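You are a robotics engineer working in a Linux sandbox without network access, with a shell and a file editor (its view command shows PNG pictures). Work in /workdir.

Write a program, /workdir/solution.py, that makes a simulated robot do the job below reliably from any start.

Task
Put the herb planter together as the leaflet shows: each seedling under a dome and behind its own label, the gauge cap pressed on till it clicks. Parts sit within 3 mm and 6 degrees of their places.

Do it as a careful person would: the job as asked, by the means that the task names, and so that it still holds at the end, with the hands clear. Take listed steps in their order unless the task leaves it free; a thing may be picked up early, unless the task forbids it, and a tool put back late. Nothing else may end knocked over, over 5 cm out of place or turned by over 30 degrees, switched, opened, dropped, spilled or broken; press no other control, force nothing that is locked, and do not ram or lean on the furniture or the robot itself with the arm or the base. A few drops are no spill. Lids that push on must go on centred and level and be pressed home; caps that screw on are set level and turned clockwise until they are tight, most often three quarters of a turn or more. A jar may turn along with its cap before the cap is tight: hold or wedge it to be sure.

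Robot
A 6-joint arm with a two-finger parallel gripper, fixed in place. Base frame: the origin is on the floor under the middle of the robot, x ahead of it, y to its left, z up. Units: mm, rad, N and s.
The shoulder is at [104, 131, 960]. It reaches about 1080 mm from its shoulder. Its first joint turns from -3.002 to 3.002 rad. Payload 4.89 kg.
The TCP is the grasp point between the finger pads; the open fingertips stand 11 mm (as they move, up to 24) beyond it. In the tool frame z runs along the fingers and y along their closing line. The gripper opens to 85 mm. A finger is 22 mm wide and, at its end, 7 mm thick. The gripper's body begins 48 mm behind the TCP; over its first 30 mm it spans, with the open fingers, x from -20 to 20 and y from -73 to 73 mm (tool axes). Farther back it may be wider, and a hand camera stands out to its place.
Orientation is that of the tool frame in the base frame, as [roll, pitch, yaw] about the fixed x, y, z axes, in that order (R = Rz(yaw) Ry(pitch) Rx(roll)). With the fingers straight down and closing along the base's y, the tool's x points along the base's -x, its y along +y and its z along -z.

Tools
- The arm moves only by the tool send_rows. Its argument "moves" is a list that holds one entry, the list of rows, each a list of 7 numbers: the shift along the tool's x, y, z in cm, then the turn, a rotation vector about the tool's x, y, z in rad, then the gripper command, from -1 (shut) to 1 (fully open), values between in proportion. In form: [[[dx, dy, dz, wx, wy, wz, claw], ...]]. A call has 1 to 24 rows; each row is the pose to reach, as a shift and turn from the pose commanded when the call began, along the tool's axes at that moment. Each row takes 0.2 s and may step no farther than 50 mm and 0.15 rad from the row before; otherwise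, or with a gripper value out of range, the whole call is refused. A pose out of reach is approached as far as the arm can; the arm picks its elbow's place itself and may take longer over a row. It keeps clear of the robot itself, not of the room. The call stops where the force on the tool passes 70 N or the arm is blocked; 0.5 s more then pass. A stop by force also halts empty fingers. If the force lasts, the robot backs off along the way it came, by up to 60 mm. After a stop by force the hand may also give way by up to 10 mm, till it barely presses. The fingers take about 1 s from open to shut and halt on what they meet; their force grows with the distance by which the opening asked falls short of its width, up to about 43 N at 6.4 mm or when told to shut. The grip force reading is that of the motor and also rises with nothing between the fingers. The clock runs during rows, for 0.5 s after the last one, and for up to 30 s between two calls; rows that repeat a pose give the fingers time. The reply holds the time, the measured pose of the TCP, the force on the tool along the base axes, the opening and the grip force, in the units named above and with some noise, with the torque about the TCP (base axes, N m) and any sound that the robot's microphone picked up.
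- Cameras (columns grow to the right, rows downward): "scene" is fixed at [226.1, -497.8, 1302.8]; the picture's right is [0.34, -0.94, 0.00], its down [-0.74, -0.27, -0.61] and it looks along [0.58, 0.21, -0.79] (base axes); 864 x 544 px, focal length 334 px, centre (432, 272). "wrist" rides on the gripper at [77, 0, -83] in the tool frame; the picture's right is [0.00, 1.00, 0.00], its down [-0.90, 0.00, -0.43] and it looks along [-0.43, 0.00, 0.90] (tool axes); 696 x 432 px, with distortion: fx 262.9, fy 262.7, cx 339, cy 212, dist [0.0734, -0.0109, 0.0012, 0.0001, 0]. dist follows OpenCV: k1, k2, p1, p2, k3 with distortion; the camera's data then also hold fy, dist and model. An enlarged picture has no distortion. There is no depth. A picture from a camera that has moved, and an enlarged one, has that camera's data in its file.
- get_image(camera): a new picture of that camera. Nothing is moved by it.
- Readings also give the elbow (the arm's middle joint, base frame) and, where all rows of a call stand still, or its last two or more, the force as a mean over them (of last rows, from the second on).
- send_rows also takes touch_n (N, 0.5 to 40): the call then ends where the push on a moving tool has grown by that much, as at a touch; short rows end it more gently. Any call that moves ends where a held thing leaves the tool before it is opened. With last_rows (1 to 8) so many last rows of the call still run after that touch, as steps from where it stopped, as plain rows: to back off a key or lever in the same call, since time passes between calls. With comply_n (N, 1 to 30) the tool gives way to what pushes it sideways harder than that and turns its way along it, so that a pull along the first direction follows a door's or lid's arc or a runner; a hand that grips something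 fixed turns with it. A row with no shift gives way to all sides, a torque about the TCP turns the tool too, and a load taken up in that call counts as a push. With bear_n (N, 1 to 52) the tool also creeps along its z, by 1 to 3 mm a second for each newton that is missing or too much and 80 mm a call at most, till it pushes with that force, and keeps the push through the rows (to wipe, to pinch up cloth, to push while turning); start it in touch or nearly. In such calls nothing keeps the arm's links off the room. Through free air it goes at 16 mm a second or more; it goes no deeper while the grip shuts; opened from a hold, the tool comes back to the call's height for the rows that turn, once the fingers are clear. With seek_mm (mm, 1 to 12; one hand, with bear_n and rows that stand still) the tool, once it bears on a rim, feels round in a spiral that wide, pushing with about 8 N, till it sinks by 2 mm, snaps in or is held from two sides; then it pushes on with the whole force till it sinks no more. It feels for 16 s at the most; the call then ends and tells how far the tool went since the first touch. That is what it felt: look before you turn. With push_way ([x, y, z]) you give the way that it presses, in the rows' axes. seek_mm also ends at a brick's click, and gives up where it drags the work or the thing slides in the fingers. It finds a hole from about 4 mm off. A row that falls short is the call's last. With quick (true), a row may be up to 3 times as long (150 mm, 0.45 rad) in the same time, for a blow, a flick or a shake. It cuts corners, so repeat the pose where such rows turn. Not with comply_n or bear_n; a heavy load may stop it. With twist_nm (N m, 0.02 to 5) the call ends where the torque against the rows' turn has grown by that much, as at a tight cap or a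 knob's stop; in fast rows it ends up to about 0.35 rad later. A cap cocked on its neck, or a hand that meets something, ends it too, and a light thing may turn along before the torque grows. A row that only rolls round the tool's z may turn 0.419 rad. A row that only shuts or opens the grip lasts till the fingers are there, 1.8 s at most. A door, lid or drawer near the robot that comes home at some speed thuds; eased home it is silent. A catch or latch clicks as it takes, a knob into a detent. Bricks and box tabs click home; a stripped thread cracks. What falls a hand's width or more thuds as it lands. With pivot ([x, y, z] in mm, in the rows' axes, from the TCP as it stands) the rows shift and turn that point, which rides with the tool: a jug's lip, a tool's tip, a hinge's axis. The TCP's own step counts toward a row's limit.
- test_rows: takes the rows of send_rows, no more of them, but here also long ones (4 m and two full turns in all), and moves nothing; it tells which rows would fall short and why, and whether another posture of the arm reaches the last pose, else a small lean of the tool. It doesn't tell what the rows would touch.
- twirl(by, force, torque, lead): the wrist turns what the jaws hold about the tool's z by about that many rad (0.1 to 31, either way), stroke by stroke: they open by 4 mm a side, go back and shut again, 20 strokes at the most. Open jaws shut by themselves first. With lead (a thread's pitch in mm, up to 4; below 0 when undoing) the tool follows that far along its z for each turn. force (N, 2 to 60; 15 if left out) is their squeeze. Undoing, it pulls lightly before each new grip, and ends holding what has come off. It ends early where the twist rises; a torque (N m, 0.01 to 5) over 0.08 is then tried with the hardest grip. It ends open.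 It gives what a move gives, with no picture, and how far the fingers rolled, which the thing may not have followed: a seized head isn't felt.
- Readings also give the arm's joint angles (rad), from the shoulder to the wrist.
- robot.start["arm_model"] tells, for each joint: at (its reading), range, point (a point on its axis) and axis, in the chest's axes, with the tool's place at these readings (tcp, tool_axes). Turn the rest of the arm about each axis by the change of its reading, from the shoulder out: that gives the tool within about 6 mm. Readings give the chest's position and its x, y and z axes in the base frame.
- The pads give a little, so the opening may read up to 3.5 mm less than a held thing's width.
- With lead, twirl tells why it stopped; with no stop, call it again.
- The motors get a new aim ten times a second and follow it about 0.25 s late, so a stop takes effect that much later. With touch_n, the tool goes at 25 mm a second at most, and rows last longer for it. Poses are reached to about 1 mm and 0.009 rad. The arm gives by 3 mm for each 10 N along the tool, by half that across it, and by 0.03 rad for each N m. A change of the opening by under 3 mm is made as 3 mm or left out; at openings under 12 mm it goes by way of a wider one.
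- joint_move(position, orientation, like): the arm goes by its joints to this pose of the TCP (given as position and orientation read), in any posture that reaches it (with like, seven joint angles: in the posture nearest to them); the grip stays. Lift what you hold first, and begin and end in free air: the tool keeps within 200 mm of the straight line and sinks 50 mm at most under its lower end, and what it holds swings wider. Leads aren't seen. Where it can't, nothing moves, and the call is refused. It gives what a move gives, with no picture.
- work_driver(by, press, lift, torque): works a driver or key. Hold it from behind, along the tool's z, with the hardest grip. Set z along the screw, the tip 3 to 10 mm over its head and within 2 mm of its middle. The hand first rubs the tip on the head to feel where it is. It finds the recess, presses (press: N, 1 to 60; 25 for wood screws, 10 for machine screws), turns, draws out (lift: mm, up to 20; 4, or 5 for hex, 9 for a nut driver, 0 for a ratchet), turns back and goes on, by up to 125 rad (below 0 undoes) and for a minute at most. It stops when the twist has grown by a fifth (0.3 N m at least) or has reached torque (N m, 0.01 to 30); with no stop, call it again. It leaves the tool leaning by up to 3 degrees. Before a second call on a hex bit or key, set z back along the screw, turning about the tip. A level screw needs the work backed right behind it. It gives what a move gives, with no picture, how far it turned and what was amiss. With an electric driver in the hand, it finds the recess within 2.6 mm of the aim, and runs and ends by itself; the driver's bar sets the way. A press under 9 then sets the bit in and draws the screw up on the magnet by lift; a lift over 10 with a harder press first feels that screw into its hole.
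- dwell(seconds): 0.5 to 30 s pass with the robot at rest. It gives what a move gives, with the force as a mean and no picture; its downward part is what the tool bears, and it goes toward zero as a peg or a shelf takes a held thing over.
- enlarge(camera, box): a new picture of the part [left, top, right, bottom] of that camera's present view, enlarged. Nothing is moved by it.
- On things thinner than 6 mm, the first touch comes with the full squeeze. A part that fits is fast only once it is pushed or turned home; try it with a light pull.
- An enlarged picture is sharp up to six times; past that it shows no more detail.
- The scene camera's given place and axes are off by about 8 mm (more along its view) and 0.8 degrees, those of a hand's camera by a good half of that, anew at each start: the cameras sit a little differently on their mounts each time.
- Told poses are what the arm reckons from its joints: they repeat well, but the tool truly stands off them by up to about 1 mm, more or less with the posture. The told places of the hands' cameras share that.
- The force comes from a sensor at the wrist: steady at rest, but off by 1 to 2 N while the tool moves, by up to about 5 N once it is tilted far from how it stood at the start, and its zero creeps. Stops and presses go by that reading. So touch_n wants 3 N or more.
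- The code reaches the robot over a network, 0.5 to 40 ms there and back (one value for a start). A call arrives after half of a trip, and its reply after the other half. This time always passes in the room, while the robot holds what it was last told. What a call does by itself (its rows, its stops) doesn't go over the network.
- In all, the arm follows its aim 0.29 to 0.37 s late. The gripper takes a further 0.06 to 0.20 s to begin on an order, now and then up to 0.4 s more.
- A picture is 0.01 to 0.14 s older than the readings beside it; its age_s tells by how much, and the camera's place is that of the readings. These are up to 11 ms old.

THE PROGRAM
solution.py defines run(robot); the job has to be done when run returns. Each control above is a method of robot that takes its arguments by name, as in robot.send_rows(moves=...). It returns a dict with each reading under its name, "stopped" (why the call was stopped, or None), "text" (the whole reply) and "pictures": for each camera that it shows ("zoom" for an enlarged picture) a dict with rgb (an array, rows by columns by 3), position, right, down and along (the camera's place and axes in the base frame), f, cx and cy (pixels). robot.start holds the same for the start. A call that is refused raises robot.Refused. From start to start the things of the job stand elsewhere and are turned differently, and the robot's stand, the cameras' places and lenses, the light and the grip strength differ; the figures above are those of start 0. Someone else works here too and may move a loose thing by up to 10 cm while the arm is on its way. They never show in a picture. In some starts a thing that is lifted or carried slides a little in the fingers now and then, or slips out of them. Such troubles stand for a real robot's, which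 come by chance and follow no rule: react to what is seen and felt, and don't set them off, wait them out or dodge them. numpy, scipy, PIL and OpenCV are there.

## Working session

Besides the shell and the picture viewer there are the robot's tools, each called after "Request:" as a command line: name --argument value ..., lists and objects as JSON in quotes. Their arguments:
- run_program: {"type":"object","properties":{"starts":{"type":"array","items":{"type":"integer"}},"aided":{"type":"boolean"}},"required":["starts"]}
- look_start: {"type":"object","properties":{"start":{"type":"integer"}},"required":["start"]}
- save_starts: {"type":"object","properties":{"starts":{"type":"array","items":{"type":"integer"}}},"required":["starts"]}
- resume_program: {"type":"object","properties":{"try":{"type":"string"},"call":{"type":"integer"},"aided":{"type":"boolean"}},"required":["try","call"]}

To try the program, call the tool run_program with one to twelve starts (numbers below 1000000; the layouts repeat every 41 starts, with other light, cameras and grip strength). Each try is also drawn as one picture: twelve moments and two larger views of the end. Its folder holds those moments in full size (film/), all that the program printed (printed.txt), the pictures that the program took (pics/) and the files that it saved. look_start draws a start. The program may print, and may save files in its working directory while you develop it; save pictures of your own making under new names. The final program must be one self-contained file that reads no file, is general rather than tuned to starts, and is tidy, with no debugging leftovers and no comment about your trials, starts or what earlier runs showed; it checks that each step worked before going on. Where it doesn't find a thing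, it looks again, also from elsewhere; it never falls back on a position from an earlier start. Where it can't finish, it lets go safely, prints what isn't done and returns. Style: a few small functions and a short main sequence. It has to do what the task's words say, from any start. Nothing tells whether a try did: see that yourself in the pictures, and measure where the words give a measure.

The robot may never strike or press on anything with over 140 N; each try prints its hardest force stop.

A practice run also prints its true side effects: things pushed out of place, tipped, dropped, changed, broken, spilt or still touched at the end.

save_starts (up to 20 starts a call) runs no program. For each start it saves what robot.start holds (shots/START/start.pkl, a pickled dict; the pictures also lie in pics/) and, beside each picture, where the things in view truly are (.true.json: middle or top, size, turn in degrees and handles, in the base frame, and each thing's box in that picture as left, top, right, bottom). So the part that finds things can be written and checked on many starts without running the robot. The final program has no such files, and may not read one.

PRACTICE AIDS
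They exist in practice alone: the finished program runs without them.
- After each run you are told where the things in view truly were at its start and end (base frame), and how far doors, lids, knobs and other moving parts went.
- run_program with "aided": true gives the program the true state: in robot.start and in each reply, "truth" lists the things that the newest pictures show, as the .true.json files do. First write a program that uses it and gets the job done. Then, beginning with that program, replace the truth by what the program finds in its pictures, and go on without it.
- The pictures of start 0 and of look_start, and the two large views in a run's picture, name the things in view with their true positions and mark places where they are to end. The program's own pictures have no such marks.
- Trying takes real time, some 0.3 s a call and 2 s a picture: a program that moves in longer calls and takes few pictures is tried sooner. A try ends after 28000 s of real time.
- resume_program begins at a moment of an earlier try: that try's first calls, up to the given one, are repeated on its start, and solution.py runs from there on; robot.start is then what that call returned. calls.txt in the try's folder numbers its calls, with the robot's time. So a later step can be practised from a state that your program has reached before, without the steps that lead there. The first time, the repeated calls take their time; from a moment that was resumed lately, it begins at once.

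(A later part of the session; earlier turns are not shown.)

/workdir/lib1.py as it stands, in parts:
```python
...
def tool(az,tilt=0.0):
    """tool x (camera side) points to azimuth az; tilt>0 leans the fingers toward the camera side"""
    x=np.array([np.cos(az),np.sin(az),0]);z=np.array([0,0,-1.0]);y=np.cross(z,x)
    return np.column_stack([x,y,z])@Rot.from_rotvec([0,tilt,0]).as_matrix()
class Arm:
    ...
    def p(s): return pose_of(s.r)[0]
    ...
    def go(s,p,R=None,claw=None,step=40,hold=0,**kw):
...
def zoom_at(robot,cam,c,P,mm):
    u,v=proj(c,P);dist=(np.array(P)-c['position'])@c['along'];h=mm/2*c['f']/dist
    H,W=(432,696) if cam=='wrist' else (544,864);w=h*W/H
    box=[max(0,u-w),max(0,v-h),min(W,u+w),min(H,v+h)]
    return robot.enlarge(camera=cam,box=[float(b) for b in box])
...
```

```bash
cd /workdir; grep -E '^table' runs/007_start0/printed.txt | cut -c1-130; tail -3 runs/007_start0/calls.txt; cat lib1.py > solution.py; cat >> solution.py <<'E'
def st(a,tag):
    r=a.r;print(tag,'p',a.p-[0,0,740],'err',a.p-a.cp,'F',r['ft_force'],'w',r['gripper_width'],r['finger_force'],(r['stopped'] or '')[:40],[k+':'+str(r[k]) for k in r if k not in KEYS])
KEYS=['truth','mean force','stopped', 'text', 'time_s', 'position', 'orientation', 'ft_force', 'torque', 'gripper_width', 'finger_force', 'joint angles', 'elbow', "joints allow a turn about the tool's z of", 'chest position', 'chest axes', 'pictures']
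def grip(a,w):
    a.go(a.cp,claw=max(-1,w/42.5-1),hold=0);st(a,'grip %.1f'%w)
def tip(w): return 11+57.15*(np.sqrt(1-((w/2-5.2)/57.15)**2)-0.758)*13/13.8
def run(robot):
    a=Arm(robot);sc=robot.start['pictures']['scene'] if 'scene' in robot.start['pictures'] else robot.get_image(camera='scene')['pictures']['scene']
    def snap(n,mm=150):
        zoom_at(robot,'scene',sc,a.p-[0,0,30],mm);r=robot.enlarge(camera='wrist',box=[150,130,530,370])
        print(n,[ (t['centre'],t['yaw'],t['tilt'],t['foot_top_z']) for t in r['truth'] if t['name']==n and np.hypot(*(np.array(t['centre'])-a.p)[:2])<30])
    def travel(p,R):
        a.go([*a.cp[:2],max(a.cp[2],990)]);a.go([p[0],p[1],990],R);a.go(p,R)
    def F(o,yaw):
        return lambda x,y,z: np.array([o[0]+x*np.cos(yaw)-y*np.sin(yaw),o[1]+x*np.sin(yaw)+y*np.cos(yaw),740+z])
    ty=np.radians(-134.99);Tr=F((597.6,-285.8),ty)
    def move(n,xy,z0,zt,w,squeeze,az0,tx,ty_,az1,zstart,depth,lift=60,touch=4):
        print('-----',n)
        h=zt+tip(w);grip(a,min(85,w+16));travel([*xy,740+z0+h+40],tool(az0));a.go(a.cp-[0,0,40],step=5,touch_n=4);grip(a,w-squeeze);a.go(a.cp+[0,0,lift],step=10);st(a,'lift');snap(n)
        travel(Tr(tx,ty_,zstart+h),tool(az1));a.go(a.cp);st(a,'over');snap(n)
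        a.go(a.cp-[0,0,depth],step=2,touch_n=touch);st(a,'down; bottom at %.1f'%(a.p[2]-740-h));snap(n)
        grip(a,w+6);a.go(a.cp+[0,0,70],step=10);st(a,'up');snap(n)
    A=ty+np.pi;B=np.radians(135)
    move('planter pot',(605.2,-46.7),0,49,54,54,B,-104,14,A,75,70)
    move('planter pot',(706,83),0,49,54,2,B,-32,14,A,75,70)
    move('planter pot',(718,-345),0,49,54,4,A,40,14,A,75,70)
    move('basil seedling',(802,-15),5,46,33,1.5,A,-104,14,A,85,70)
    move('purple basil seedling',(752,-67),5,46,33,3,A,-32,14,A,85,70)
    move('chive seedling',(852,37.4),5,46,33,33,A,40,14,A,85,70)
    move('gauge tube',(449.7,-566.8),10,72,20,20,B,108,14,B,70,75)
    move('gauge float',(382.9,-610.7),10,93,11,11,B,108,14,B,100,105)
    move('gauge cap',(344.7,-346.8),0,36,21,21,B,108,14,B,120,50,touch=30)
    move('seedling dome',(401.3,-403.9),0,66,15,15,B,-104,14,A,125,70)
    move('purple basil label',(448.4,-501),10,36,3,3,np.radians(33),-32,-37,A,85,30)
E
```

```text
table 24.0 p [660.   19.8 764. ] cmd [660.   19.8 764. ] F [0.6, -0.2, 1.0] T [0.01, 0.07, 0.02] w 0.0 34.7 stopped in row 10: the
table 24.3 p [659.6  19.9 764.3] cmd [659.6  19.9 764.3] F [0.4, 0.5, 1.0] T [-0.08, 0.05, 0.0] w 14.1 0.1 stopped in row 10: the 
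table 23.5 p [660.3  20.2 763.5] cmd [660.3  20.2 763.5] F [0.3, 0.4, 0.9] T [-0.06, 0.02, -0.01] w 32.7 0.0 stopped in row 10: th
table 20.2 p [660.2  19.9 760.2] cmd [660.2  19.9 760.2] F [0.6, -0.5, 1.3] T [0.06, 0.09, 0.02] w 54.0 0.0 stopped in row 12: the
table 11.1 p [659.8  20.1 751.1] cmd [659.8  20.1 751.1] F [0.0, 0.0, 1.2] T [0.02, 0.0, 0.0] w 84.9 0.2 stopped in row 10: the fo
55 63.6 s enlarge
56 63.7 s get_image
57 63.7 s get_image
```

Request:
resume_program --try "007_start0" --call 57 --aided true

```text
start 0: the program ran to its end; ended at 375 s after 254 calls; force stops 1, the hardest at 72 N; side effects: planter herb2 broken; picture: runs/008_start0/film.png
truly, at the start (base frame, mm): planter deck middle [453.0, -204.0, 750.0], turned -134.0 degrees; planter pot middle [706.0, 83.0, 769.0], turned 31.0 degrees; basil seedling middle [802.0, -15.0, 791.0], turned -134.0 degrees; basil label middle [322.0, -583.0, 774.0], turned -147.0 degrees; seedling dome middle [401.0, -404.0, 777.0], turned -148.0 degrees; planter pot middle [605.0, -47.0, 769.0], turned -144.0 degrees; purple basil seedling middle [752.0, -67.0, 791.0], turned -134.0 degrees; purple basil label middle [448.0, -501.0, 774.0], turned -147.0 degrees; seedling dome middle [329.0, -460.0, 777.0], turned -133.0 degrees; planter pot middle [718.0, -345.0, 769.0], turned 99.0 degrees; chive seedling middle [852.0, 37.0, 794.0], turned -134.0 degrees; chive label middle [385.0, -542.0, 774.0], turned -147.0 degrees; seedling dome middle [240.0, -441.0, 777.0], turned -131.0 degrees; gauge tube middle [449.0, -567.0, 794.0], turned -147.0 degrees; gauge float middle [382.0, -611.0, 803.0], turned -147.0 degrees; gauge cap middle [344.0, -347.0, 767.0], turned -137.0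 degrees
truly, at the end (base frame, mm): planter deck middle [598.0, -286.0, 808.0], turned -135.0 degrees; basil seedling middle [680.0, -222.0, 792.0], turned -138.0 degrees; basil label middle [322.0, -583.0, 774.0], turned -147.0 degrees; seedling dome middle [680.0, -221.0, 841.0], turned 122.0 degrees; planter pot middle [605.0, -48.0, 769.0], turned -146.0 degrees; purple basil seedling middle [582.0, -324.0, 807.0], turned -140.0 degrees; purple basil label middle [594.0, -237.0, 828.0], turned -135.0 degrees; seedling dome middle [329.0, -460.0, 777.0], turned -133.0 degrees; planter pot middle [581.0, -324.0, 786.0], turned 97.0 degrees; chive seedling middle [852.0, 37.0, 792.0], turned -135.0 degrees; chive label middle [385.0, -542.0, 774.0], turned -147.0 degrees; seedling dome middle [240.0, -441.0, 777.0], turned -131.0 degrees; gauge tube middle [531.0, -372.0, 790.0], turned -147.0 degrees; gauge float middle [531.0, -372.0, 804.0], turned -146.0 degrees; gauge cap middle [531.0, -372.0, 854.0], turned -139.0 degrees; planter trough middle [597.0, -286.0, 775.0], turned -135.0 degrees
eedling dome [([680.0, -221.0, 903.0], 122.0, 0, [865.0, 940.0])]
STOP stopped in row 16: the force on the tool changed by as much as was asked; the commanded pose now lies on the row's line, as far along as the tool got [-0.63  0.85  9.72]
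down; bottom at 64.7 p [ 680.4 -221.3  154.7] err [0. 0. 0.] F [-0.1, 0.3, 0.9] w 15.3 42.8 stopped in row 16: the force on the tool ['stops so far:1, the hardest at 72 N', "stopped in row 16:the force on the tool changed by as much as was asked; the commanded pose now lies on the row's line, as far along as the tool got"]
seedling dome [([680.0, -221.0, 842.0], 122.0, 0, [804.0, 879.0])]
grip 21.0 p [ 680.4 -221.3  154.7] err [0. 0. 0.] F [0.1, 0.1, 0.6] w 20.7 0.0  ['stops so far:1, the hardest at 72 N']
up p [ 680.1 -220.9  225.1] err [-0.3  0.4  0.4] F [-0.3, 0.0, 0.5] w 20.7 0.1  ['stops so far:1, the hardest at 72 N']
seedling dome [([680.0, -221.0, 841.0], 122.0, 0, [804.0, 879.0])]
----- purple basil label
grip 19.0 p [ 680.1 -220.9  224.8] err [-0.3  0.4  0.1] F [-0.3, 0.0, 0.5] w 20.7 0.0  ['stops so far:1, the hardest at 72 N']
grip 0.0 p [ 448.1 -500.5   70.9] err [-0.3   0.5   0.98] F [0.1, 0.0, 1.0] w 2.7 37.4  ['stops so far:1, the hardest at 72 N']
lift p [ 448.  -500.2  131.2] err [-0.4   0.8   1.28] F [0.2, -0.3, 0.5] w 2.7 37.8  ['stops so far:1, the hardest at 72 N']
purple basil label [([448.0, -501.0, 834.0], -147.0, 0, [810.0, 858.0])]
over p [ 593.9 -236.6  144.8] err [-0.16  0.41 -0.12] F [0.4, -0.1, 0.9] w 2.7 37.9  ['stops so far:1, the hardest at 72 N']
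purple basil label [([594.0, -237.0, 848.0], -135.0, 0, [824.0, 872.0])]
STOP stopped in row 13: the force on the tool changed by as much as was asked; the commanded pose now lies on the row's line, as far along as the tool got [0.14 0.11 9.78]
down; bottom at 64.8 p [ 594.2 -236.9  124.7] err [0. 0. 0.] F [0.2, 0.0, 0.8] w 2.7 38.0 stopped in row 13: the force on the tool ['stops so far:1, the hardest at 72 N', "stopped in row 13:the force on the tool changed by as much as was asked; the commanded pose now lies on the row's line, as far along as the tool got"]
purple basil label [([594.0, -237.0, 828.0], -135.0, 0, [804.0, 852.0])]
grip 9.0 p [ 593.9 -236.1  124.6] err [-0.3  0.8 -0.1] F [0.1, 0.0, 0.9] w 9.9 0.0  ['stops so far:1, the hardest at 72 N']
up p [ 593.2 -235.8  194.9] err [-1.   1.1  0.2] F [0.1, -0.2, 0.4] w 9.9 0.0  ['stops so far:1, the hardest at 72 N']
purple basil label [([594.0, -237.0, 828.0], -135.0, 0, [804.0, 852.0])]
```

```bash
cd /workdir; grep -v '^STOP stopped in row [0-9]*: the force on the tool changed' runs/008_start0/printed.txt | sed -e "s/'stops so far:1, the hardest at 72 N'//; s/\"stopped in row.*got\"//; s/stopped in row \([0-9]*\): the force on the tool/TOUCH\1/" | head -150 | cut -c1-230
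```

```text
----- planter pot
grip 70.0 p [ 575.6 -255.8  169.9] err [ 0.1 -0.1 -0.3] F [-0.1, 0.1, 0.4] w 70.8 0.0  []
grip 0.0 p [605.1 -47.6  69.6] err [-0.1  -0.9   0.64] F [-0.7, 0.4, 3.7] w 50.7 37.3  []
lift p [605.5 -47.3 128.1] err [ 0.3  -0.6  -0.86] F [0.3, 0.2, 0.2] w 50.7 37.5  []
planter pot [([605.0, -47.0, 828.0], -144.0, 0, [799.0, 857.0])]
STOP stopped in row 3: the held thing left the tool; the commanded pose is now the measured one [ -0.1  -0.2 -41.2]
over p [ 680.8 -222.   144.3] err [-0.23  0.15  0.34] F [0.3, -0.3, 1.1] w 0.0 28.8  []
planter pot []
down; bottom at 5.4 p [ 681.1 -222.2   74.4] err [ 0.07 -0.05  0.44] F [0.2, 0.2, 0.9] w 0.0 28.3  []
planter pot []
STOP None [ 1.47 -1.55  5.14]
grip 60.0 p [ 682.5 -223.7   79.1] err [0. 0. 0.] F [1.8, -1.2, 10.2] w 60.0 2.9  []
STOP stopped in row 3: the held thing left the tool; the commanded pose is now the measured one [ -1.4   1.  -49.6]
up p [ 681.1 -222.7   99.5] err [0. 0. 0.] F [0.0, 0.0, 0.5] w 61.2 0.4 stopped in row 3: the held thing left th ['stopped in row 3:the held thing left the tool; the commanded pose is now the measured one']
planter pot []
----- planter pot
grip 70.0 p [ 681.1 -222.7   99.4] err [ 0.   0.  -0.1] F [0.0, 0.2, 0.5] w 70.5 0.1  []
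grip 52.0 p [706.6  82.7  69.2] err [ 0.6  -0.3   0.24] F [0.0, -0.1, 0.6] w 53.1 2.4  []
lift p [706.4  82.9 128.8] err [ 0.4  -0.1  -0.16] F [0.3, 0.1, 0.6] w 53.1 2.2  []
planter pot [([706.0, 83.0, 829.0], 31.0, 0, [800.0, 858.0])]
over p [ 629.8 -272.7  143.6] err [-0.32  0.37 -0.36] F [0.2, 0.1, 0.4] w 53.1 1.7  []
planter pot [([630.0, -273.0, 843.0], -59.0, 0, [814.0, 873.0])]
down; bottom at 15.4 p [ 630.4 -272.8   84.4] err [0. 0. 0.] F [0.0, 0.0, 1.7] w 53.1 1.8 TOUCH15 []
planter pot [([631.0, -273.0, 786.0], -58.0, 0, [757.0, 815.0])]
grip 60.0 p [ 630.4 -272.8   84.4] err [0. 0. 0.] F [0.1, 0.1, 0.9] w 60.0 0.1  []
up p [ 630.4 -272.8  154.7] err [0.  0.  0.3] F [-0.3, 0.0, 0.1] w 60.0 0.0  []
planter pot [([631.0, -273.0, 786.0], -58.0, 0, [757.0, 815.0])]
----- planter pot
grip 70.0 p [ 630.4 -272.8  154.7] err [0.  0.  0.3] F [-0.2, 0.2, 0.3] w 69.9 0.0  []
grip 50.0 p [ 717.8 -345.2   68.8] err [-0.2  -0.2  -0.16] F [0.0, 0.0, 1.0] w 52.5 11.2  []
lift p [ 717.6 -344.9  128.6] err [-0.4   0.1  -0.36] F [0.0, -0.1, 0.4] w 52.5 10.9  []
planter pot [([718.0, -345.0, 829.0], 99.0, 0, [800.0, 858.0])]
over p [ 578.7 -323.7  143.8] err [-0.52  0.29 -0.16] F [0.3, 0.2, 0.5] w 52.5 11.7  []
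planter pot [([579.0, -324.0, 844.0], 99.0, 0, [815.0, 873.0])]
down; bottom at 16.9 p [ 578.9 -324.2   85.9] err [0. 0. 0.] F [0.2, -0.1, 1.1] w 52.5 11.6 TOUCH15 []
planter pot [([579.0, -324.0, 786.0], 99.0, 0, [757.0, 815.0])]
grip 60.0 p [ 578.9 -324.2   85.9] err [0. 0. 0.] F [0.0, -0.2, 1.2] w 60.0 0.1  []
up p [ 578.4 -323.6  156.3] err [-0.5  0.6  0.4] F [0.3, 0.0, 0.1] w 60.0 0.0  []
planter pot [([579.0, -324.0, 786.0], 99.0, 0, [757.0, 815.0])]
----- basil seedling
grip 49.0 p [ 578.4 -323.6  156.2] err [-0.5  0.6  0.3] F [0.1, 0.0, 0.2] w 48.9 0.1  []
grip 31.5 p [803.3 -15.9  73.8] err [ 1.3  -0.9  -0.17] F [0.0, 0.2, 1.1] w 30.9 1.4  []
lift p [802.8 -15.9 134.2] err [ 0.8  -0.9   0.23] F [-0.2, -0.2, -0.1] w 30.9 1.5  []
basil seedling [([802.0, -16.0, 851.0], -134.0, 1, [805.0, 898.0])]
over p [ 681.5 -222.2  153.9] err [ 0.47 -0.05 -0.07] F [0.2, -0.2, 0.5] w 30.9 1.3  []
basil seedling [([681.0, -222.0, 871.0], -134.0, 1, [825.0, 917.0])]
down; bottom at 18.3 p [ 681.2 -222.6   87.3] err [0. 0. 0.] F [-0.2, -0.1, 0.8] w 30.9 0.9 TOUCH18 []
basil seedling [([681.0, -223.0, 805.0], -134.0, 1, [758.0, 851.0])]
grip 39.0 p [ 681.2 -222.6   87.3] err [0. 0. 0.] F [-0.2, -0.4, 0.5] w 39.3 0.1  []
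up p [ 681.  -222.1  157.2] err [-0.2  0.5 -0.1] F [-0.3, -0.3, 0.0] w 39.3 0.1  []
basil seedling [([680.0, -222.0, 792.0], -138.0, 0, [746.0, 838.0])]
----- purple basil seedling
grip 49.0 p [ 681.1 -222.1  157.2] err [-0.1  0.5 -0.1] F [0.0, -0.3, -0.3] w 49.2 0.0  []
grip 30.0 p [751.5 -66.3  74.5] err [-0.5   0.7   0.53] F [-0.3, -0.2, 1.3] w 30.0 2.2  []
lift p [751.9 -66.7 134.2] err [-0.1   0.3   0.23] F [0.0, 0.2, -0.3] w 30.0 1.5  []
purple basil seedling [([752.0, -67.0, 851.0], -134.0, 0, [804.0, 897.0])]
over p [ 630.6 -272.8  154.7] err [0.48 0.27 0.73] F [-0.1, 0.1, 0.7] w 30.0 1.5  []
purple basil seedling [([631.0, -273.0, 871.0], -134.0, 0, [825.0, 917.0])]
down; bottom at 23.8 p [ 630.5 -273.2   92.8] err [0. 0. 0.] F [-0.3, -0.1, 1.3] w 30.0 2.0 TOUCH16 []
purple basil seedling [([630.0, -273.0, 809.0], -134.0, 0, [763.0, 855.0])]
grip 39.0 p [ 630.5 -273.1   92.6] err [ 0.   0.1 -0.2] F [-0.2, -0.2, 0.3] w 40.5 0.0  []
up p [ 629.8 -272.7  162.5] err [-0.7  0.5 -0.3] F [-0.1, -0.4, -0.2] w 40.5 0.0  []
purple basil seedling [([630.0, -273.0, 878.0], -136.0, 1, [832.0, 925.0])]
----- chive seedling
grip 49.0 p [ 629.9 -272.8  162.3] err [-0.6  0.4 -0.5] F [-0.1, -0.2, -0.2] w 50.4 0.0  []
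STOP TOUCH4 passed its limit at 72 N (the readings are from after the stop); the commanded pose is now the measured one [ 2.6   0.   41.93]
grip 0.0 p [853.9  38.5 156.5] err [-1.2  0.8  0.1] F [-0.2, 0.1, 6.3] w 12.9 32.6  []
lift p [854.2  38.7 213.9] err [-0.9  1.  -2.5] F [-0.6, 0.5, 0.2] w 12.0 40.2  []
chive seedling [([852.0, 37.0, 792.0], -135.0, 0, [743.0, 841.0])]
over p [ 579.  -323.4  153.4] err [-0.22  0.59 -0.57] F [-0.3, 0.0, 0.2] w 12.0 40.5  []
chive seedling []
down; bottom at 23.5 p [ 578.8 -324.1   92.5] err [0. 0. 0.] F [-0.2, 0.1, 0.1] w 12.0 40.8 TOUCH16 [, ]
chive seedling []
grip 39.0 p [ 578.7 -324.1   92.3] err [-0.1  0.  -0.2] F [-0.2, -0.3, 0.1] w 40.5 0.1  []
up p [ 578.5 -323.7  162.8] err [-0.3  0.4  0.3] F [0.0, 0.2, -0.2] w 40.5 0.0  []
chive seedling []
----- gauge tube
grip 36.0 p [ 578.5 -323.7  162.7] err [-0.3  0.4  0.2] F [0.1, 0.0, 0.2] w 36.9 0.0  []
grip 0.0 p [ 448.6 -566.4  105.3] err [-1.1   0.4  -0.54] F [-0.1, 0.1, 0.8] w 19.5 42.8  []
lift p [ 448.9 -566.3  165.6] err [-0.8   0.5  -0.24] F [-0.3, -0.1, -0.2] w 19.5 42.6  []
gauge tube [([449.0, -567.0, 854.0], -147.0, 0, [810.0, 898.0])]
over p [ 530.6 -372.   165.5] err [-0.55  0.08 -0.34] F [0.2, -0.2, 0.3] w 19.5 43.4  []
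gauge tube [([531.0, -372.0, 854.0], -147.0, 0, [810.0, 898.0])]
down; bottom at 5.5 p [ 530.6 -371.9  101.3] err [0. 0. 0.] F [-0.3, 0.1, 0.7] w 19.5 42.4 TOUCH16 [, ]
gauge tube [([531.0, -372.0, 790.0], -147.0, 0, [746.0, 834.0])]
grip 26.0 p [ 530.6 -371.9  101.3] err [0. 0. 0.] F [-0.1, 0.1, 0.9] w 26.4 0.0  []
up p [ 530.4 -371.6  171.4] err [-0.2  0.3  0.1] F [-0.1, 0.0, 0.3] w 26.4 0.0  []
gauge tube [([531.0, -372.0, 790.0], -147.0, 0, [746.0, 834.0])]
----- gauge float
grip 27.0 p [ 530.4 -371.6  171.1] err [-0.2  0.3 -0.2] F [-0.2, 0.0, 0.0] w 26.4 0.0  []
grip 0.0 p [ 382.  -610.1  127.5] err [-0.9   0.6   0.47] F [-0.3, -0.1, 1.1] w 10.8 42.4  []
lift p [ 381.9 -609.5  187. ] err [-1.    1.2  -0.03] F [-0.1, -0.3, 0.3] w 10.8 42.4  []
gauge float [([382.0, -610.0, 862.0], -147.0, 0, [809.0, 915.0])]
over p [ 530.9 -371.4  217.4] err [-0.25  0.68  0.37] F [-0.6, -0.2, 0.5] w 10.8 42.5  []
gauge float [([531.0, -372.0, 893.0], -147.0, 0, [840.0, 946.0])]
down; bottom at 11.4 p [ 530.9 -371.7  128.4] err [0. 0. 0.] F [-0.6, -0.6, 1.4] w 10.8 42.7 TOUCH8  [, ]
gauge float [([531.0, -372.0, 804.0], -147.0, 0, [751.0, 857.0])]
grip 17.0 p [ 530.9 -371.7  128.4] err [0. 0. 0.] F [-0.7, -0.8, 0.9] w 16.8 0.0  []
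up p [ 530.8 -371.5  198.3] err [-0.1  0.2 -0.1] F [0.2, -0.6, 0.0] w 16.8 0.1  []
gauge float [([531.0, -372.0, 804.0], -147.0, 0, [751.0, 857.0])]
----- gauge cap
grip 37.0 p [ 530.8 -371.4  198.4] err [-0.1  0.3  0. ] F [-0.2, -0.3, 0.2] w 36.9 0.0  []
grip 0.0 p [ 345.  -347.3   60.3] err [ 0.3 -0.5  0.5] F [0.0, -0.3, 1.2] w 20.7 43.2  []
lift p [ 345. -347.  120.] err [ 0.3 -0.2  0.2] F [-0.2, -0.3, 0.3] w 20.7 42.3  []
gauge cap [([344.0, -346.0, 827.0], -137.0, 1, [800.0, 854.0])]
over p [ 531.7 -372.2  180.1] err [ 0.55 -0.12  0.3 ] F [0.0, 0.1, 0.5] w 20.7 42.5  []
gauge cap [([531.0, -372.0, 887.0], -137.0, 0, [859.0, 914.0])]
down; bottom at 92.4 p [ 532.  -373.   152.2] err [0. 0. 0.] F [-0.5, 0.2, 1.1] w 20.7 42.7 TOUCH10 [, ]
gauge cap [([531.0, -373.0, 860.0], -137.0, 2, [832.0, 887.0])]
grip 27.0 p [ 532.  -372.   152.5] err [0.  1.  0.3] F [0.2, -0.1, 0.8] w 26.7 0.0  []
up p [ 531.5 -371.9  222.5] err [-0.5  1.1  0.3] F [-0.4, -0.1, 0.1] w 26.7 0.0  []
gauge cap [([531.0, -372.0, 854.0], -139.0, 0, [827.0, 881.0])]
----- seedling dome
grip 31.0 p [ 531.5 -372.   222.6] err [-0.5  1.   0.4] F [-0.1, 0.1, 0.4] w 30.9 0.1  []
grip 0.0 p [ 400.8 -403.5   90.8] err [-0.5   0.4   0.82] F [-0.3, 0.0, 1.1] w 15.3 42.9  []
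lift p [ 400.5 -402.8  151.2] err [-0.8   1.1   1.22] F [-0.1, -0.1, -0.1] w 15.3 43.1  []
seedling dome [([401.0, -403.0, 838.0], -148.0, 0, [800.0, 875.0])]
over p [ 680.  -221.2  215.8] err [-1.03  0.95  0.82] F [0.1, 0.1, 0.9] w 15.3 42.4  []
seedling dome [([680.0, -221.0, 903.0], 122.0, 0, [865.0, 940.0])]
down; bottom at 64.7 p [ 680.4 -221.3  154.7] err [0. 0. 0.] F [-0.1, 0.3, 0.9] w 15.3 42.8 TOUCH16 [, ]
seedling dome [([680.0, -221.0, 842.0], 122.0, 0, [804.0, 879.0])]
grip 21.0 p [ 680.4 -221.3  154.7] err [0. 0. 0.] F [0.1, 0.1, 0.6] w 20.7 0.0  []
up p [ 680.1 -220.9  225.1] err [-0.3  0.4  0.4] F [-0.3, 0.0, 0.5] w 20.7 0.1  []
seedling dome [([680.0, -221.0, 841.0], 122.0, 0, [804.0, 879.0])]
----- purple basil label
grip 19.0 p [ 680.1 -220.9  224.8] err [-0.3  0.4  0.1] F [-0.3, 0.0, 0.5] w 20.7 0.0  []
grip 0.0 p [ 448.1 -500.5   70.9] err [-0.3   0.5   0.98] F [0.1, 0.0, 1.0] w 2.7 37.4  []
lift p [ 448.  -500.2  131.2] err [-0.4   0.8   1.28] F [0.2, -0.3, 0.5] w 2.7 37.8  []
purple basil label [([448.0, -501.0, 834.0], -147.0, 0, [810.0, 858.0])]
over p [ 593.9 -236.6  144.8] err [-0.16  0.41 -0.12] F [0.4, -0.1, 0.9] w 2.7 37.9  []
purple basil label [([594.0, -237.0, 848.0], -135.0, 0, [824.0, 872.0])]
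down; bottom at 64.8 p [ 594.2 -236.9  124.7] err [0. 0. 0.] F [0.2, 0.0, 0.8] w 2.7 38.0 TOUCH13 [, ]
purple basil label [([594.0, -237.0, 828.0], -135.0, 0, [804.0, 852.0])]
grip 9.0 p [ 593.9 -236.1  124.6] err [-0.3  0.8 -0.1] F [0.1, 0.0, 0.9] w 9.9 0.0  []
up p [ 593.2 -235.8  194.9] err [-1.   1.1  0.2] F [0.1, -0.2, 0.4] w 9.9 0.0  []
purple basil label [([594.0, -237.0, 828.0], -135.0, 0, [804.0, 852.0])]
```

View /workdir/runs/008_start0/film.png

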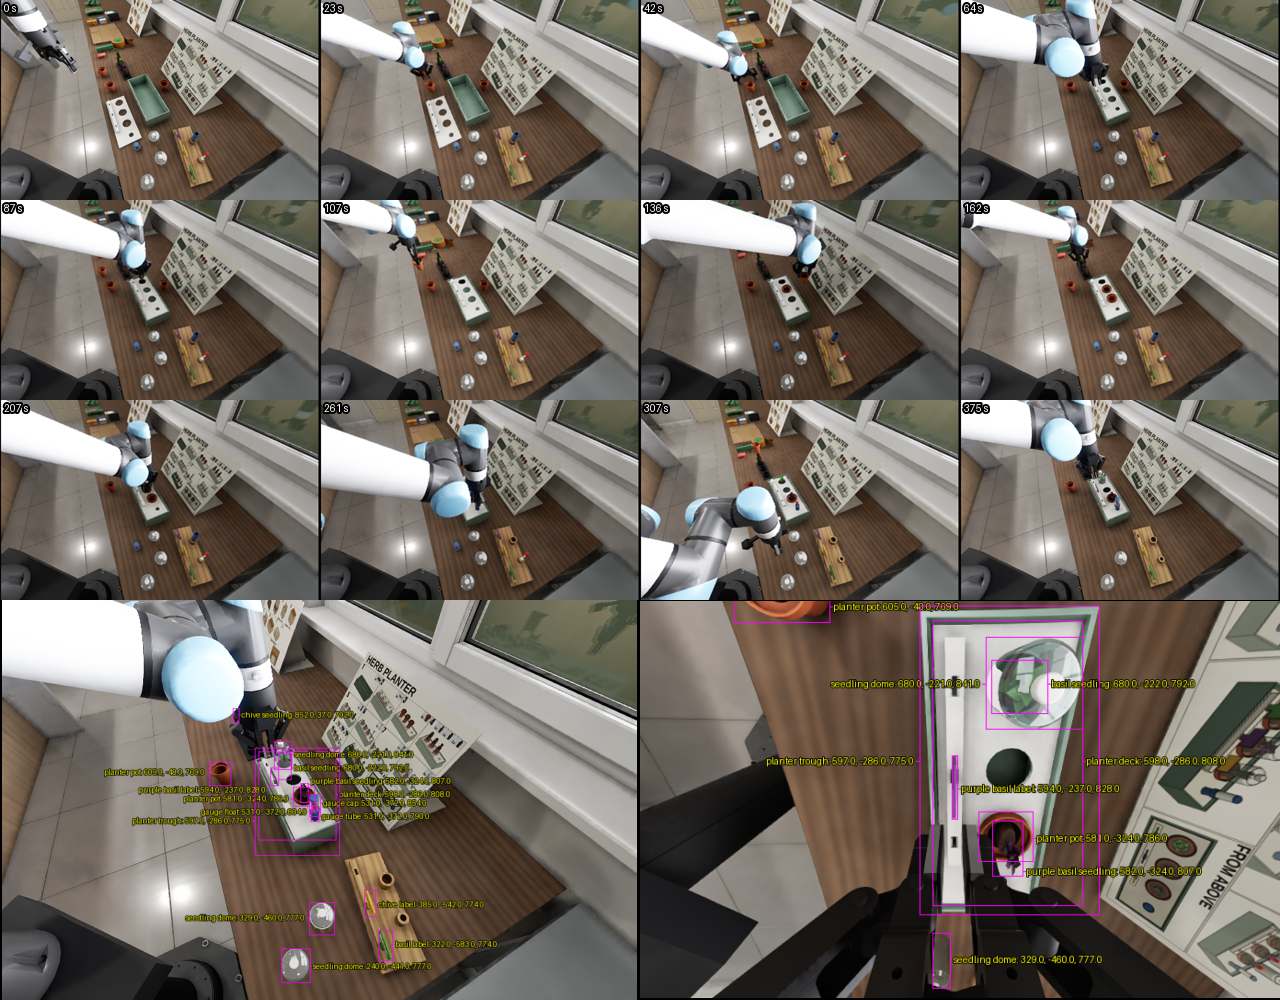

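```bash
cd /workdir; cat lib1.py > lib2.py; cat >> lib2.py <<'E'
def st(a,tag):
    r=a.r;print(tag,'p',a.p-[0,0,740],'err',a.p-a.cp,'F',r['ft_force'],'w',r['gripper_width'],r['finger_force'],(r['stopped'] or '')[:40],[k+':'+str(r[k]) for k in r if k not in KEYS and not k.startswith('stop')])
KEYS=['truth','mean force','stopped', 'text', 'time_s', 'position', 'orientation', 'ft_force', 'torque', 'gripper_width', 'finger_force', 'joint angles', 'elbow', "joints allow a turn about the tool's z of", 'chest position', 'chest axes', 'pictures']
def grip(a,w):
    a.go(a.cp,claw=max(-1,w/42.5-1),hold=0);st(a,'grip %.1f'%w)
def tip(w): return 11+57.15*(np.sqrt(1-((w/2-5.2)/57.15)**2)-0.758)*13/13.8
def F(o,yaw):
    return lambda x,y,z: np.array([o[0]+x*np.cos(yaw)-y*np.sin(yaw),o[1]+x*np.sin(yaw)+y*np.cos(yaw),740+z])
def travel(a,p,R):
    a.go([*a.cp[:2],max(a.cp[2],990)]);a.go([p[0],p[1],990],R);a.go(p,R)
def truth(a,n,rad=30):
    r=a.robot.get_image(camera='wrist')
    print('   ',n,[ (t['centre'],t['yaw'],t['tilt'],t['foot_top_z']) for t in r['truth'] if t['name']==n and np.hypot(*(np.array(t['centre'])-a.p)[:2])<rad])
E
cat lib2.py > solution.py; cat >> solution.py <<'E'
def run(robot):
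    a=Arm(robot);ty=np.radians(-134.99);Tr=F((597.6,-285.8),ty);A=ty+np.pi;B=np.radians(135)
    a.claw=-0.8
    grip(a,4);travel(a,Tr(108,14,141+24+3),tool(B));truth(a,'gauge cap')
    for k in range(14):
        a.go(a.cp-[0,0,1.0],step=1) if 0 else None
        a.r=robot.send_rows(moves=[[[0,0,0.12,0,0,0,a.claw]]]);a.cp=a.cp-[0,0,1.2];st(a,'press top %.1f'%(a.p[2]-764))
        if 'click' in a.r['text']: print(a.r['text'])
        if a.r['ft_force'][2]>45: break
    a.cp=a.p;a.go(a.cp+[0,0,30]);truth(a,'gauge cap')
    for sq in (54,54,6,4,3):
        grip(a,70);travel(a,[605,-47.5,740+49+tip(54)+30],tool(B));a.go(a.cp-[0,0,30],step=5);grip(a,54-sq);a.go(a.cp+[0,0,5]);truth(a,'planter pot');a.go(a.cp+[0,0,120]);st(a,'lift');truth(a,'planter pot')
        a.go(a.cp-[0,0,100]);a.go(a.cp-[0,0,24],step=4);grip(a,70)
        a.go(a.cp+[0,0,40])
E
```

```text
(no output)
```

Request:
resume_program --try "008_start0" --call 254 --aided true

```text
start 0: the program ran to its end; ended at 406 s after 91 calls; force stops 0; side effects: planter herb3 broken; picture: runs/009_start0/film.png
truly, at the start (base frame, mm): planter deck middle [453.0, -204.0, 750.0], turned -134.0 degrees; planter pot middle [706.0, 83.0, 769.0], turned 31.0 degrees; basil seedling middle [802.0, -15.0, 791.0], turned -134.0 degrees; basil label middle [322.0, -583.0, 774.0], turned -147.0 degrees; seedling dome middle [401.0, -404.0, 777.0], turned -148.0 degrees; planter pot middle [605.0, -47.0, 769.0], turned -144.0 degrees; purple basil seedling middle [752.0, -67.0, 791.0], turned -134.0 degrees; purple basil label middle [448.0, -501.0, 774.0], turned -147.0 degrees; seedling dome middle [329.0, -460.0, 777.0], turned -133.0 degrees; planter pot middle [718.0, -345.0,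 769.0], turned 99.0 degrees; chive seedling middle [852.0, 37.0, 794.0], turned -134.0 degrees; chive label middle [385.0, -542.0, 774.0], turned -147.0 degrees; seedling dome middle [240.0, -441.0, 777.0], turned -131.0 degrees; gauge tube middle [449.0, -567.0, 794.0], turned -147.0 degrees; gauge float middle [382.0, -611.0, 803.0], turned -147.0 degrees; gauge cap middle [344.0, -347.0, 767.0], turned -137.0 degrees
truly, at the end (base frame, mm): planter deck middle [597.0, -285.0, 808.0], turned -135.0 degrees; planter pot middle [706.0, 83.0, 769.0], turned 31.0 degrees; basil seedling middle [802.0, -15.0, 791.0], turned -134.0 degrees; basil label middle [322.0, -583.0, 774.0], turned -147.0 degrees; seedling dome middle [401.0, -404.0, 777.0], turned -148.0 degrees; planter pot middle [680.0, -221.0, 786.0], turned 123.0 degrees; purple basil seedling middle [752.0, -67.0, 791.0], turned -134.0 degrees; purple basil label middle [448.0, -501.0, 774.0], turned -147.0 degrees; seedling dome middle [329.0, -460.0, 777.0], turned -133.0 degrees; planter pot middle [718.0, -345.0, 769.0], turned 99.0 degrees; chive seedling middle [771.0, -188.0, 748.0], turned -138.0 degrees; chive label middle [385.0, -542.0, 774.0], turned -147.0 degrees; seedling dome middle [240.0, -441.0, 777.0], turned -131.0 degrees; gauge tube middle [449.0, -567.0, 794.0], turned -147.0 degrees; gauge float middle [382.0, -611.0, 803.0], turned -147.0 degrees; gauge cap middle [344.0, -347.0, 767.0], turned -137.0 degrees
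2, -0.3, 0.6] w 3.9 0.0  []
press top 132.0 p [ 530.8 -373.1  156. ] err [-0.35 -1.02  0.  ] F [-0.2, 0.1, 0.7] w 3.9 0.1  []
press top 131.2 p [ 530.9 -373.2  155.2] err [-0.25 -1.12  0.4 ] F [0.1, 0.1, 0.6] w 3.9 0.0  []
press top 129.2 p [ 530.7 -373.   153.2] err [-0.45 -0.92 -0.4 ] F [-0.3, 0.3, 0.7] w 3.9 0.1  []
press top 128.3 p [ 531.9 -372.6  152.3] err [ 0.75 -0.52 -0.1 ] F [0.0, -0.1, 0.6] w 3.9 0.1  []
press top 127.0 p [ 531.6 -372.8  151. ] err [ 0.45 -0.72 -0.2 ] F [-0.1, -0.2, 0.5] w 3.9 0.0  []
    gauge cap []
grip 70.0 p [ 530.8 -373.   181.2] err [-0.8 -0.2  0.2] F [-0.2, 0.3, 0.6] w 70.5 0.0  []
grip 0.0 p [603.9 -47.2  69.9] err [-1.1   0.3   0.94] F [-0.3, 0.0, 0.9] w 0.0 34.5  []
    planter pot []
lift p [603.3 -47.  194.8] err [-1.7   0.5   0.84] F [-0.2, -0.3, 0.5] w 0.0 34.7  []
    planter pot []
grip 70.0 p [604.2 -47.1  70.8] err [-0.8   0.4   0.84] F [-0.6, 0.1, 0.9] w 69.9 0.0  []
grip 70.0 p [604.1 -47.  111.1] err [-0.9   0.5   1.14] F [-0.1, -0.2, 0.3] w 69.9 0.1  []
grip 0.0 p [604.3 -47.1  69.5] err [-0.7   0.4   0.54] F [0.2, 0.1, 0.4] w 0.0 32.6  []
    planter pot []
lift p [603.1 -47.  195.3] err [-1.9   0.5   1.34] F [0.3, -0.2, 0.2] w 0.0 32.3  []
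    planter pot []
grip 70.0 p [603.9 -47.4  70.9] err [-1.1   0.1   0.94] F [0.0, 0.2, 1.0] w 70.5 0.1  []
grip 70.0 p [603.8 -47.3 110.6] err [-1.2   0.2   0.64] F [0.1, -0.2, -0.1] w 70.5 0.0  []
grip 48.0 p [603.4 -47.1  69.9] err [-1.6   0.4   0.94] F [-0.6, -0.2, 0.8] w 48.3 0.1  []
    planter pot []
lift p [603.4 -47.  195.4] err [-1.6   0.5   1.44] F [-0.2, 0.1, 0.4] w 48.3 0.1  []
    planter pot []
grip 70.0 p [604.1 -47.1  71.3] err [-0.9   0.4   1.34] F [-0.3, -0.3, 1.1] w 70.5 0.1  []
grip 70.0 p [604.1 -47.  110.7] err [-0.9   0.5   0.74] F [-0.2, -0.6, 0.5] w 70.5 0.2  []
grip 50.0 p [604.  -47.3  69.7] err [-1.    0.2   0.74] F [0.2, 0.2, 1.0] w 50.4 0.1  []
    planter pot []
lift p [603.4 -47.3 195. ] err [-1.6   0.2   1.04] F [-0.4, -0.2, 0.5] w 50.4 0.0  []
    planter pot []
grip 70.0 p [603.7 -47.3  70.8] err [-1.3   0.2   0.84] F [-0.3, -0.2, 1.3] w 70.5 0.0  []
grip 70.0 p [603.6 -47.2 110.7] err [-1.4   0.3   0.74] F [0.1, 0.0, 0.2] w 70.5 0.1  []
grip 51.0 p [604.2 -47.3  69.6] err [-0.8   0.2   0.64] F [-0.2, 0.0, 0.8] w 51.6 0.0  []
    planter pot []
lift p [603.2 -47.4 194.9] err [-1.8   0.1   0.94] F [0.4, 0.1, 0.4] w 51.6 0.1  []
    planter pot []
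grip 70.0 p [603.9 -47.2  70.5] err [-1.1   0.3   0.54] F [0.3, 0.1, 0.9] w 70.5 0.0  []
```

```bash
cd /workdir; sed -n '55,75p' runs/008_start0/calls.txt; tail -2 runs/008_start0/calls.txt; echo; sed -n '55,75p' runs/009_start0/calls.txt;  head -3 runs/009_start0/printed.txt | cut -c1-250
cat lib2.py > solution.py; cat >> solution.py <<'E'
def run(robot):
    a=Arm(robot);B=np.radians(135);sc=robot.start['pictures']['scene']
    for sq in (54,54,54,6,6,4,4,3,3):
        print('--- squeeze',sq)
        pot=[t for t in robot.get_image(camera='scene')['truth'] if t['name']=='planter pot'];pot=min(pot,key=lambda t:t['centre'][0]);c=pot['centre']
        if pot['tilt']>5: break
        grip(a,70);a.go([*a.cp[:2],max(a.cp[2],880)]);a.go([c[0],c[1],740+49+tip(54)+70],tool(B));a.go(a.cp-[0,0,70],step=10);grip(a,54-sq);a.go(a.cp+[0,0,60],step=10);truth(a,'planter pot');a.go(a.cp+[0,0,120]);st(a,'lift');truth(a,'planter pot')
        a.go([c[0],c[1],740+49+tip(54)+20]);a.go(a.cp-[0,0,19.5],step=4);grip(a,70)
        a.go(a.cp+[0,0,100]);a.go([500,50,950])
    print('--- cap in the board')
    grip(a,37);travel(a,[344.7,-346.8,740+36+24+40],tool(B));a.go(a.cp-[0,0,40],step=5);grip(a,0)
    travel(a,[449.7,-566.8,740+98+5+60],tool(B));a.go(a.cp);a.go(a.cp+(a.cp-a.p));st(a,'over');truth(a,'gauge cap')
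    for k in range(22):
        a.r=robot.send_rows(moves=[[[0,0,0.12,0,0,0,a.claw]]]);a.cp=a.cp-[0,0,1.2];st(a,'bottom %.1f'%(a.p[2]-800))
        if 'click' in a.r['text']: print(a.r['text'])
        if a.r['ft_force'][2]>45: break
    truth(a,'gauge cap');zoom_at(robot,'scene',sc,a.p-[0,0,40],120)
    a.go(a.p+[0,0,20],step=2);st(a,'pull');truth(a,'gauge cap');truth(a,'gauge tube')
E
```

```text
55 63.6 s enlarge
56 63.7 s get_image
57 63.7 s get_image
58 65.3 s send_rows
59 66.3 s send_rows
60 69.3 s send_rows
61 70.7 s send_rows
62 73.0 s send_rows
63 74.9 s send_rows
64 76.8 s send_rows
65 76.8 s enlarge
66 76.8 s enlarge
67 77.8 s send_rows
68 80.8 s send_rows
69 82.0 s send_rows
70 82.8 s send_rows
71 82.8 s enlarge
72 82.9 s enlarge
73 87.1 s send_rows
74 91.3 s send_rows
75 91.3 s enlarge
310 375.0 s enlarge
311 375.1 s enlarge

55 63.6 s enlarge
56 63.7 s get_image
57 63.7 s get_image
58 65.3 s send_rows
59 66.3 s send_rows
60 69.3 s send_rows
61 70.7 s send_rows
62 73.0 s send_rows
63 74.9 s send_rows
64 76.8 s send_rows
65 76.8 s enlarge
66 76.8 s enlarge
67 78.4 s send_rows
68 81.5 s send_rows
69 82.7 s send_rows
70 83.5 s send_rows
71 83.5 s enlarge
72 83.6 s enlarge
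73 87.8 s send_rows
74 92.0 s send_rows
75 92.0 s enlarge
grip 4.0 p [ 627.8 -246.6  230.1] err [-0.4  0.   0.2] F [0.6, 0.1, 1.1] w 3.9 0.1  []
    gauge cap []
press top 142.3 p [ 530.9 -372.9  166.3] err [-0.25 -0.82 -0.5 ] F [0.3, 0.0, 0.6] w 3.9 0.0  []
```

Request:
run_program --starts '[0]' --aided true

```text
start 0: the program ran to its end; ended at 192 s after 174 calls; force stops 0; side effects: planter cap is still touched; picture: runs/010_start0/film.png
truly, at the start (base frame, mm): planter deck middle [453.0, -204.0, 750.0], turned -134.0 degrees; planter pot middle [706.0, 83.0, 769.0], turned 31.0 degrees; basil seedling middle [802.0, -15.0, 791.0], turned -134.0 degrees; basil label middle [322.0, -583.0, 774.0], turned -147.0 degrees; seedling dome middle [401.0, -404.0, 777.0], turned -148.0 degrees; planter pot middle [605.0, -47.0, 769.0], turned -144.0 degrees; purple basil seedling middle [752.0, -67.0, 791.0], turned -134.0 degrees; purple basil label middle [448.0, -501.0, 774.0], turned -147.0 degrees; seedling dome middle [329.0, -460.0, 777.0], turned -133.0 degrees; planter pot middle [718.0, -345.0, 769.0], turned 99.0 degrees; chive seedling middle [852.0, 37.0, 794.0], turned -134.0 degrees; chive label middle [385.0, -542.0, 774.0], turned -147.0 degrees; seedling dome middle [240.0, -441.0, 777.0], turned -131.0 degrees; gauge tube middle [449.0, -567.0, 794.0], turned -147.0 degrees; gauge float middle [382.0, -611.0, 803.0], turned -147.0 degrees; gauge cap middle [344.0, -347.0, 767.0], turned -137.0 degrees
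truly, at the end (base frame, mm): planter pot middle [706.0, 83.0, 769.0], turned 31.0 degrees; basil seedling middle [802.0, -15.0, 791.0], turned -134.0 degrees; basil label middle [320.0, -582.0, 774.0], turned -146.0 degrees; seedling dome middle [401.0, -404.0, 777.0], turned -148.0 degrees; purple basil seedling middle [752.0, -67.0, 791.0], turned -134.0 degrees; purple basil label middle [445.0, -498.0, 774.0], turned -146.0 degrees; planter pot middle [718.0, -345.0, 769.0], turned 99.0 degrees; chive seedling middle [852.0, 37.0, 794.0], turned -134.0 degrees; chive label middle [382.0, -540.0, 774.0], turned -146.0 degrees; seedling dome middle [240.0, -441.0, 777.0], turned -131.0 degrees; gauge tube middle [445.0, -563.0, 794.0], turned -140.0 degrees; gauge float middle [380.0, -609.0, 803.0], turned -146.0 degrees; gauge cap middle [448.0, -567.0, 881.0], turned -151.0 degrees; label holder middle [399.0, -565.0, 758.0], turned -146.0 degrees; planter trough middle [597.0, -286.0, 775.0], turned -135.0 degrees; leaflet middle [809.0, -477.0, 873.0], turned -136.0 degrees
p [ 449.8 -567.5  162.9] err [-1.3  0.4  0.1] F [0.4, 0.2, 0.8] w 20.4 42.6  []
    gauge cap [([451.0, -568.0, 869.0], -145.0, 0, [842.0, 896.0])]
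bottom 101.6 p [ 449.1 -567.7  161.6] err [-2.   0.2  0. ] F [-0.1, 0.4, 0.7] w 20.4 42.7  []
bottom 100.6 p [ 449.1 -567.6  160.6] err [-2.   0.3  0.2] F [-0.1, 0.3, 0.8] w 20.4 42.4  []
bottom 99.5 p [ 449.2 -567.6  159.5] err [-1.9  0.3  0.3] F [-0.2, 0.1, 0.8] w 20.4 42.9  []
bottom 98.4 p [ 449.2 -567.7  158.4] err [-1.9  0.2  0.4] F [-0.1, 0.3, 2.7] w 20.4 43.0  []
bottom 98.4 p [ 449.2 -567.8  158.4] err [-1.9  0.1  1.6] F [-0.1, 0.3, 5.1] w 20.4 42.7  []
bottom 98.3 p [ 449.3 -567.9  158.3] err [-1.8 -0.   2.7] F [-0.1, 0.7, 7.5] w 20.4 42.6  []
bottom 98.3 p [ 449.3 -568.1  158.3] err [-1.8 -0.2  3.9] F [-0.4, 0.9, 9.4] w 20.4 42.5  []
bottom 98.3 p [ 449.2 -567.7  158.3] err [-1.9  0.2  5.1] F [-0.2, 0.7, 10.8] w 20.4 42.2  []
bottom 98.2 p [ 449.3 -568.2  158.2] err [-1.8 -0.3  6.2] F [-0.2, 0.9, 12.8] w 20.4 42.8  []
bottom 98.2 p [ 449.2 -568.   158.2] err [-1.9 -0.1  7.4] F [-0.3, 0.6, 14.9] w 20.4 43.2  []
bottom 98.3 p [ 449.4 -568.7  158.3] err [-1.7 -0.8  8.7] F [-0.4, 1.1, 19.1] w 20.4 42.6  []
bottom 98.2 p [ 449.5 -568.8  158.2] err [-1.6 -0.9  9.8] F [-0.4, 1.0, 20.9] w 20.4 42.5  []
bottom 98.2 p [ 449.6 -569.1  158.2] err [-1.5 -1.2 11. ] F [-0.4, 1.2, 23.0] w 20.4 42.4  []
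bottom 98.1 p [ 449.6 -568.8  158.1] err [-1.5 -0.9 12.1] F [0.3, 1.0, 24.7] w 20.4 42.7  []
bottom 97.7 p [ 450.2 -569.   157.7] err [-0.9 -1.1 12.9] F [0.7, 0.7, 26.6] w 20.4 42.8  []
bottom 97.4 p [ 450.8 -568.6  157.4] err [-0.3 -0.7 13.8] F [0.7, 0.8, 28.4] w 20.7 42.9  []
bottom 97.1 p [ 450.6 -568.8  157.1] err [-0.5 -0.9 14.7] F [1.6, 0.9, 30.4] w 20.7 42.9  []
bottom 96.3 p [ 450.8 -569.1  156.3] err [-0.3 -1.2 15.1] F [2.7, 1.0, 30.8] w 20.7 42.6  []
bottom 95.5 p [ 451.4 -569.5  155.5] err [ 0.3 -1.6 15.5] F [3.4, 0.7, 31.5] w 20.7 42.8  []
bottom 91.2 p [ 451.4 -570.2  151.2] err [ 0.3 -2.3 12.4] F [4.6, -2.2, 25.7] w 20.7 41.9  []
bottom 91.1 p [ 451.7 -570.3  151.1] err [ 0.6 -2.4 13.5] F [5.1, -4.4, 27.1] w 20.7 42.7  []
bottom 91.0 p [ 451.8 -570.   151. ] err [ 0.7 -2.1 14.6] F [5.2, -3.9, 29.2] w 20.7 42.2  []
    gauge cap [([450.0, -568.0, 860.0], -151.0, 16, [830.0, 891.0])]
pull p [ 450.1 -569.2  171.1] err [-1.7  0.8  0.1] F [-0.1, -0.2, -0.2] w 20.7 42.6  []
    gauge cap [([448.0, -567.0, 881.0], -151.0, 17, [850.0, 911.0])]
    gauge tube [([445.0, -563.0, 794.0], -140.0, 4, [750.0, 839.0])]
```

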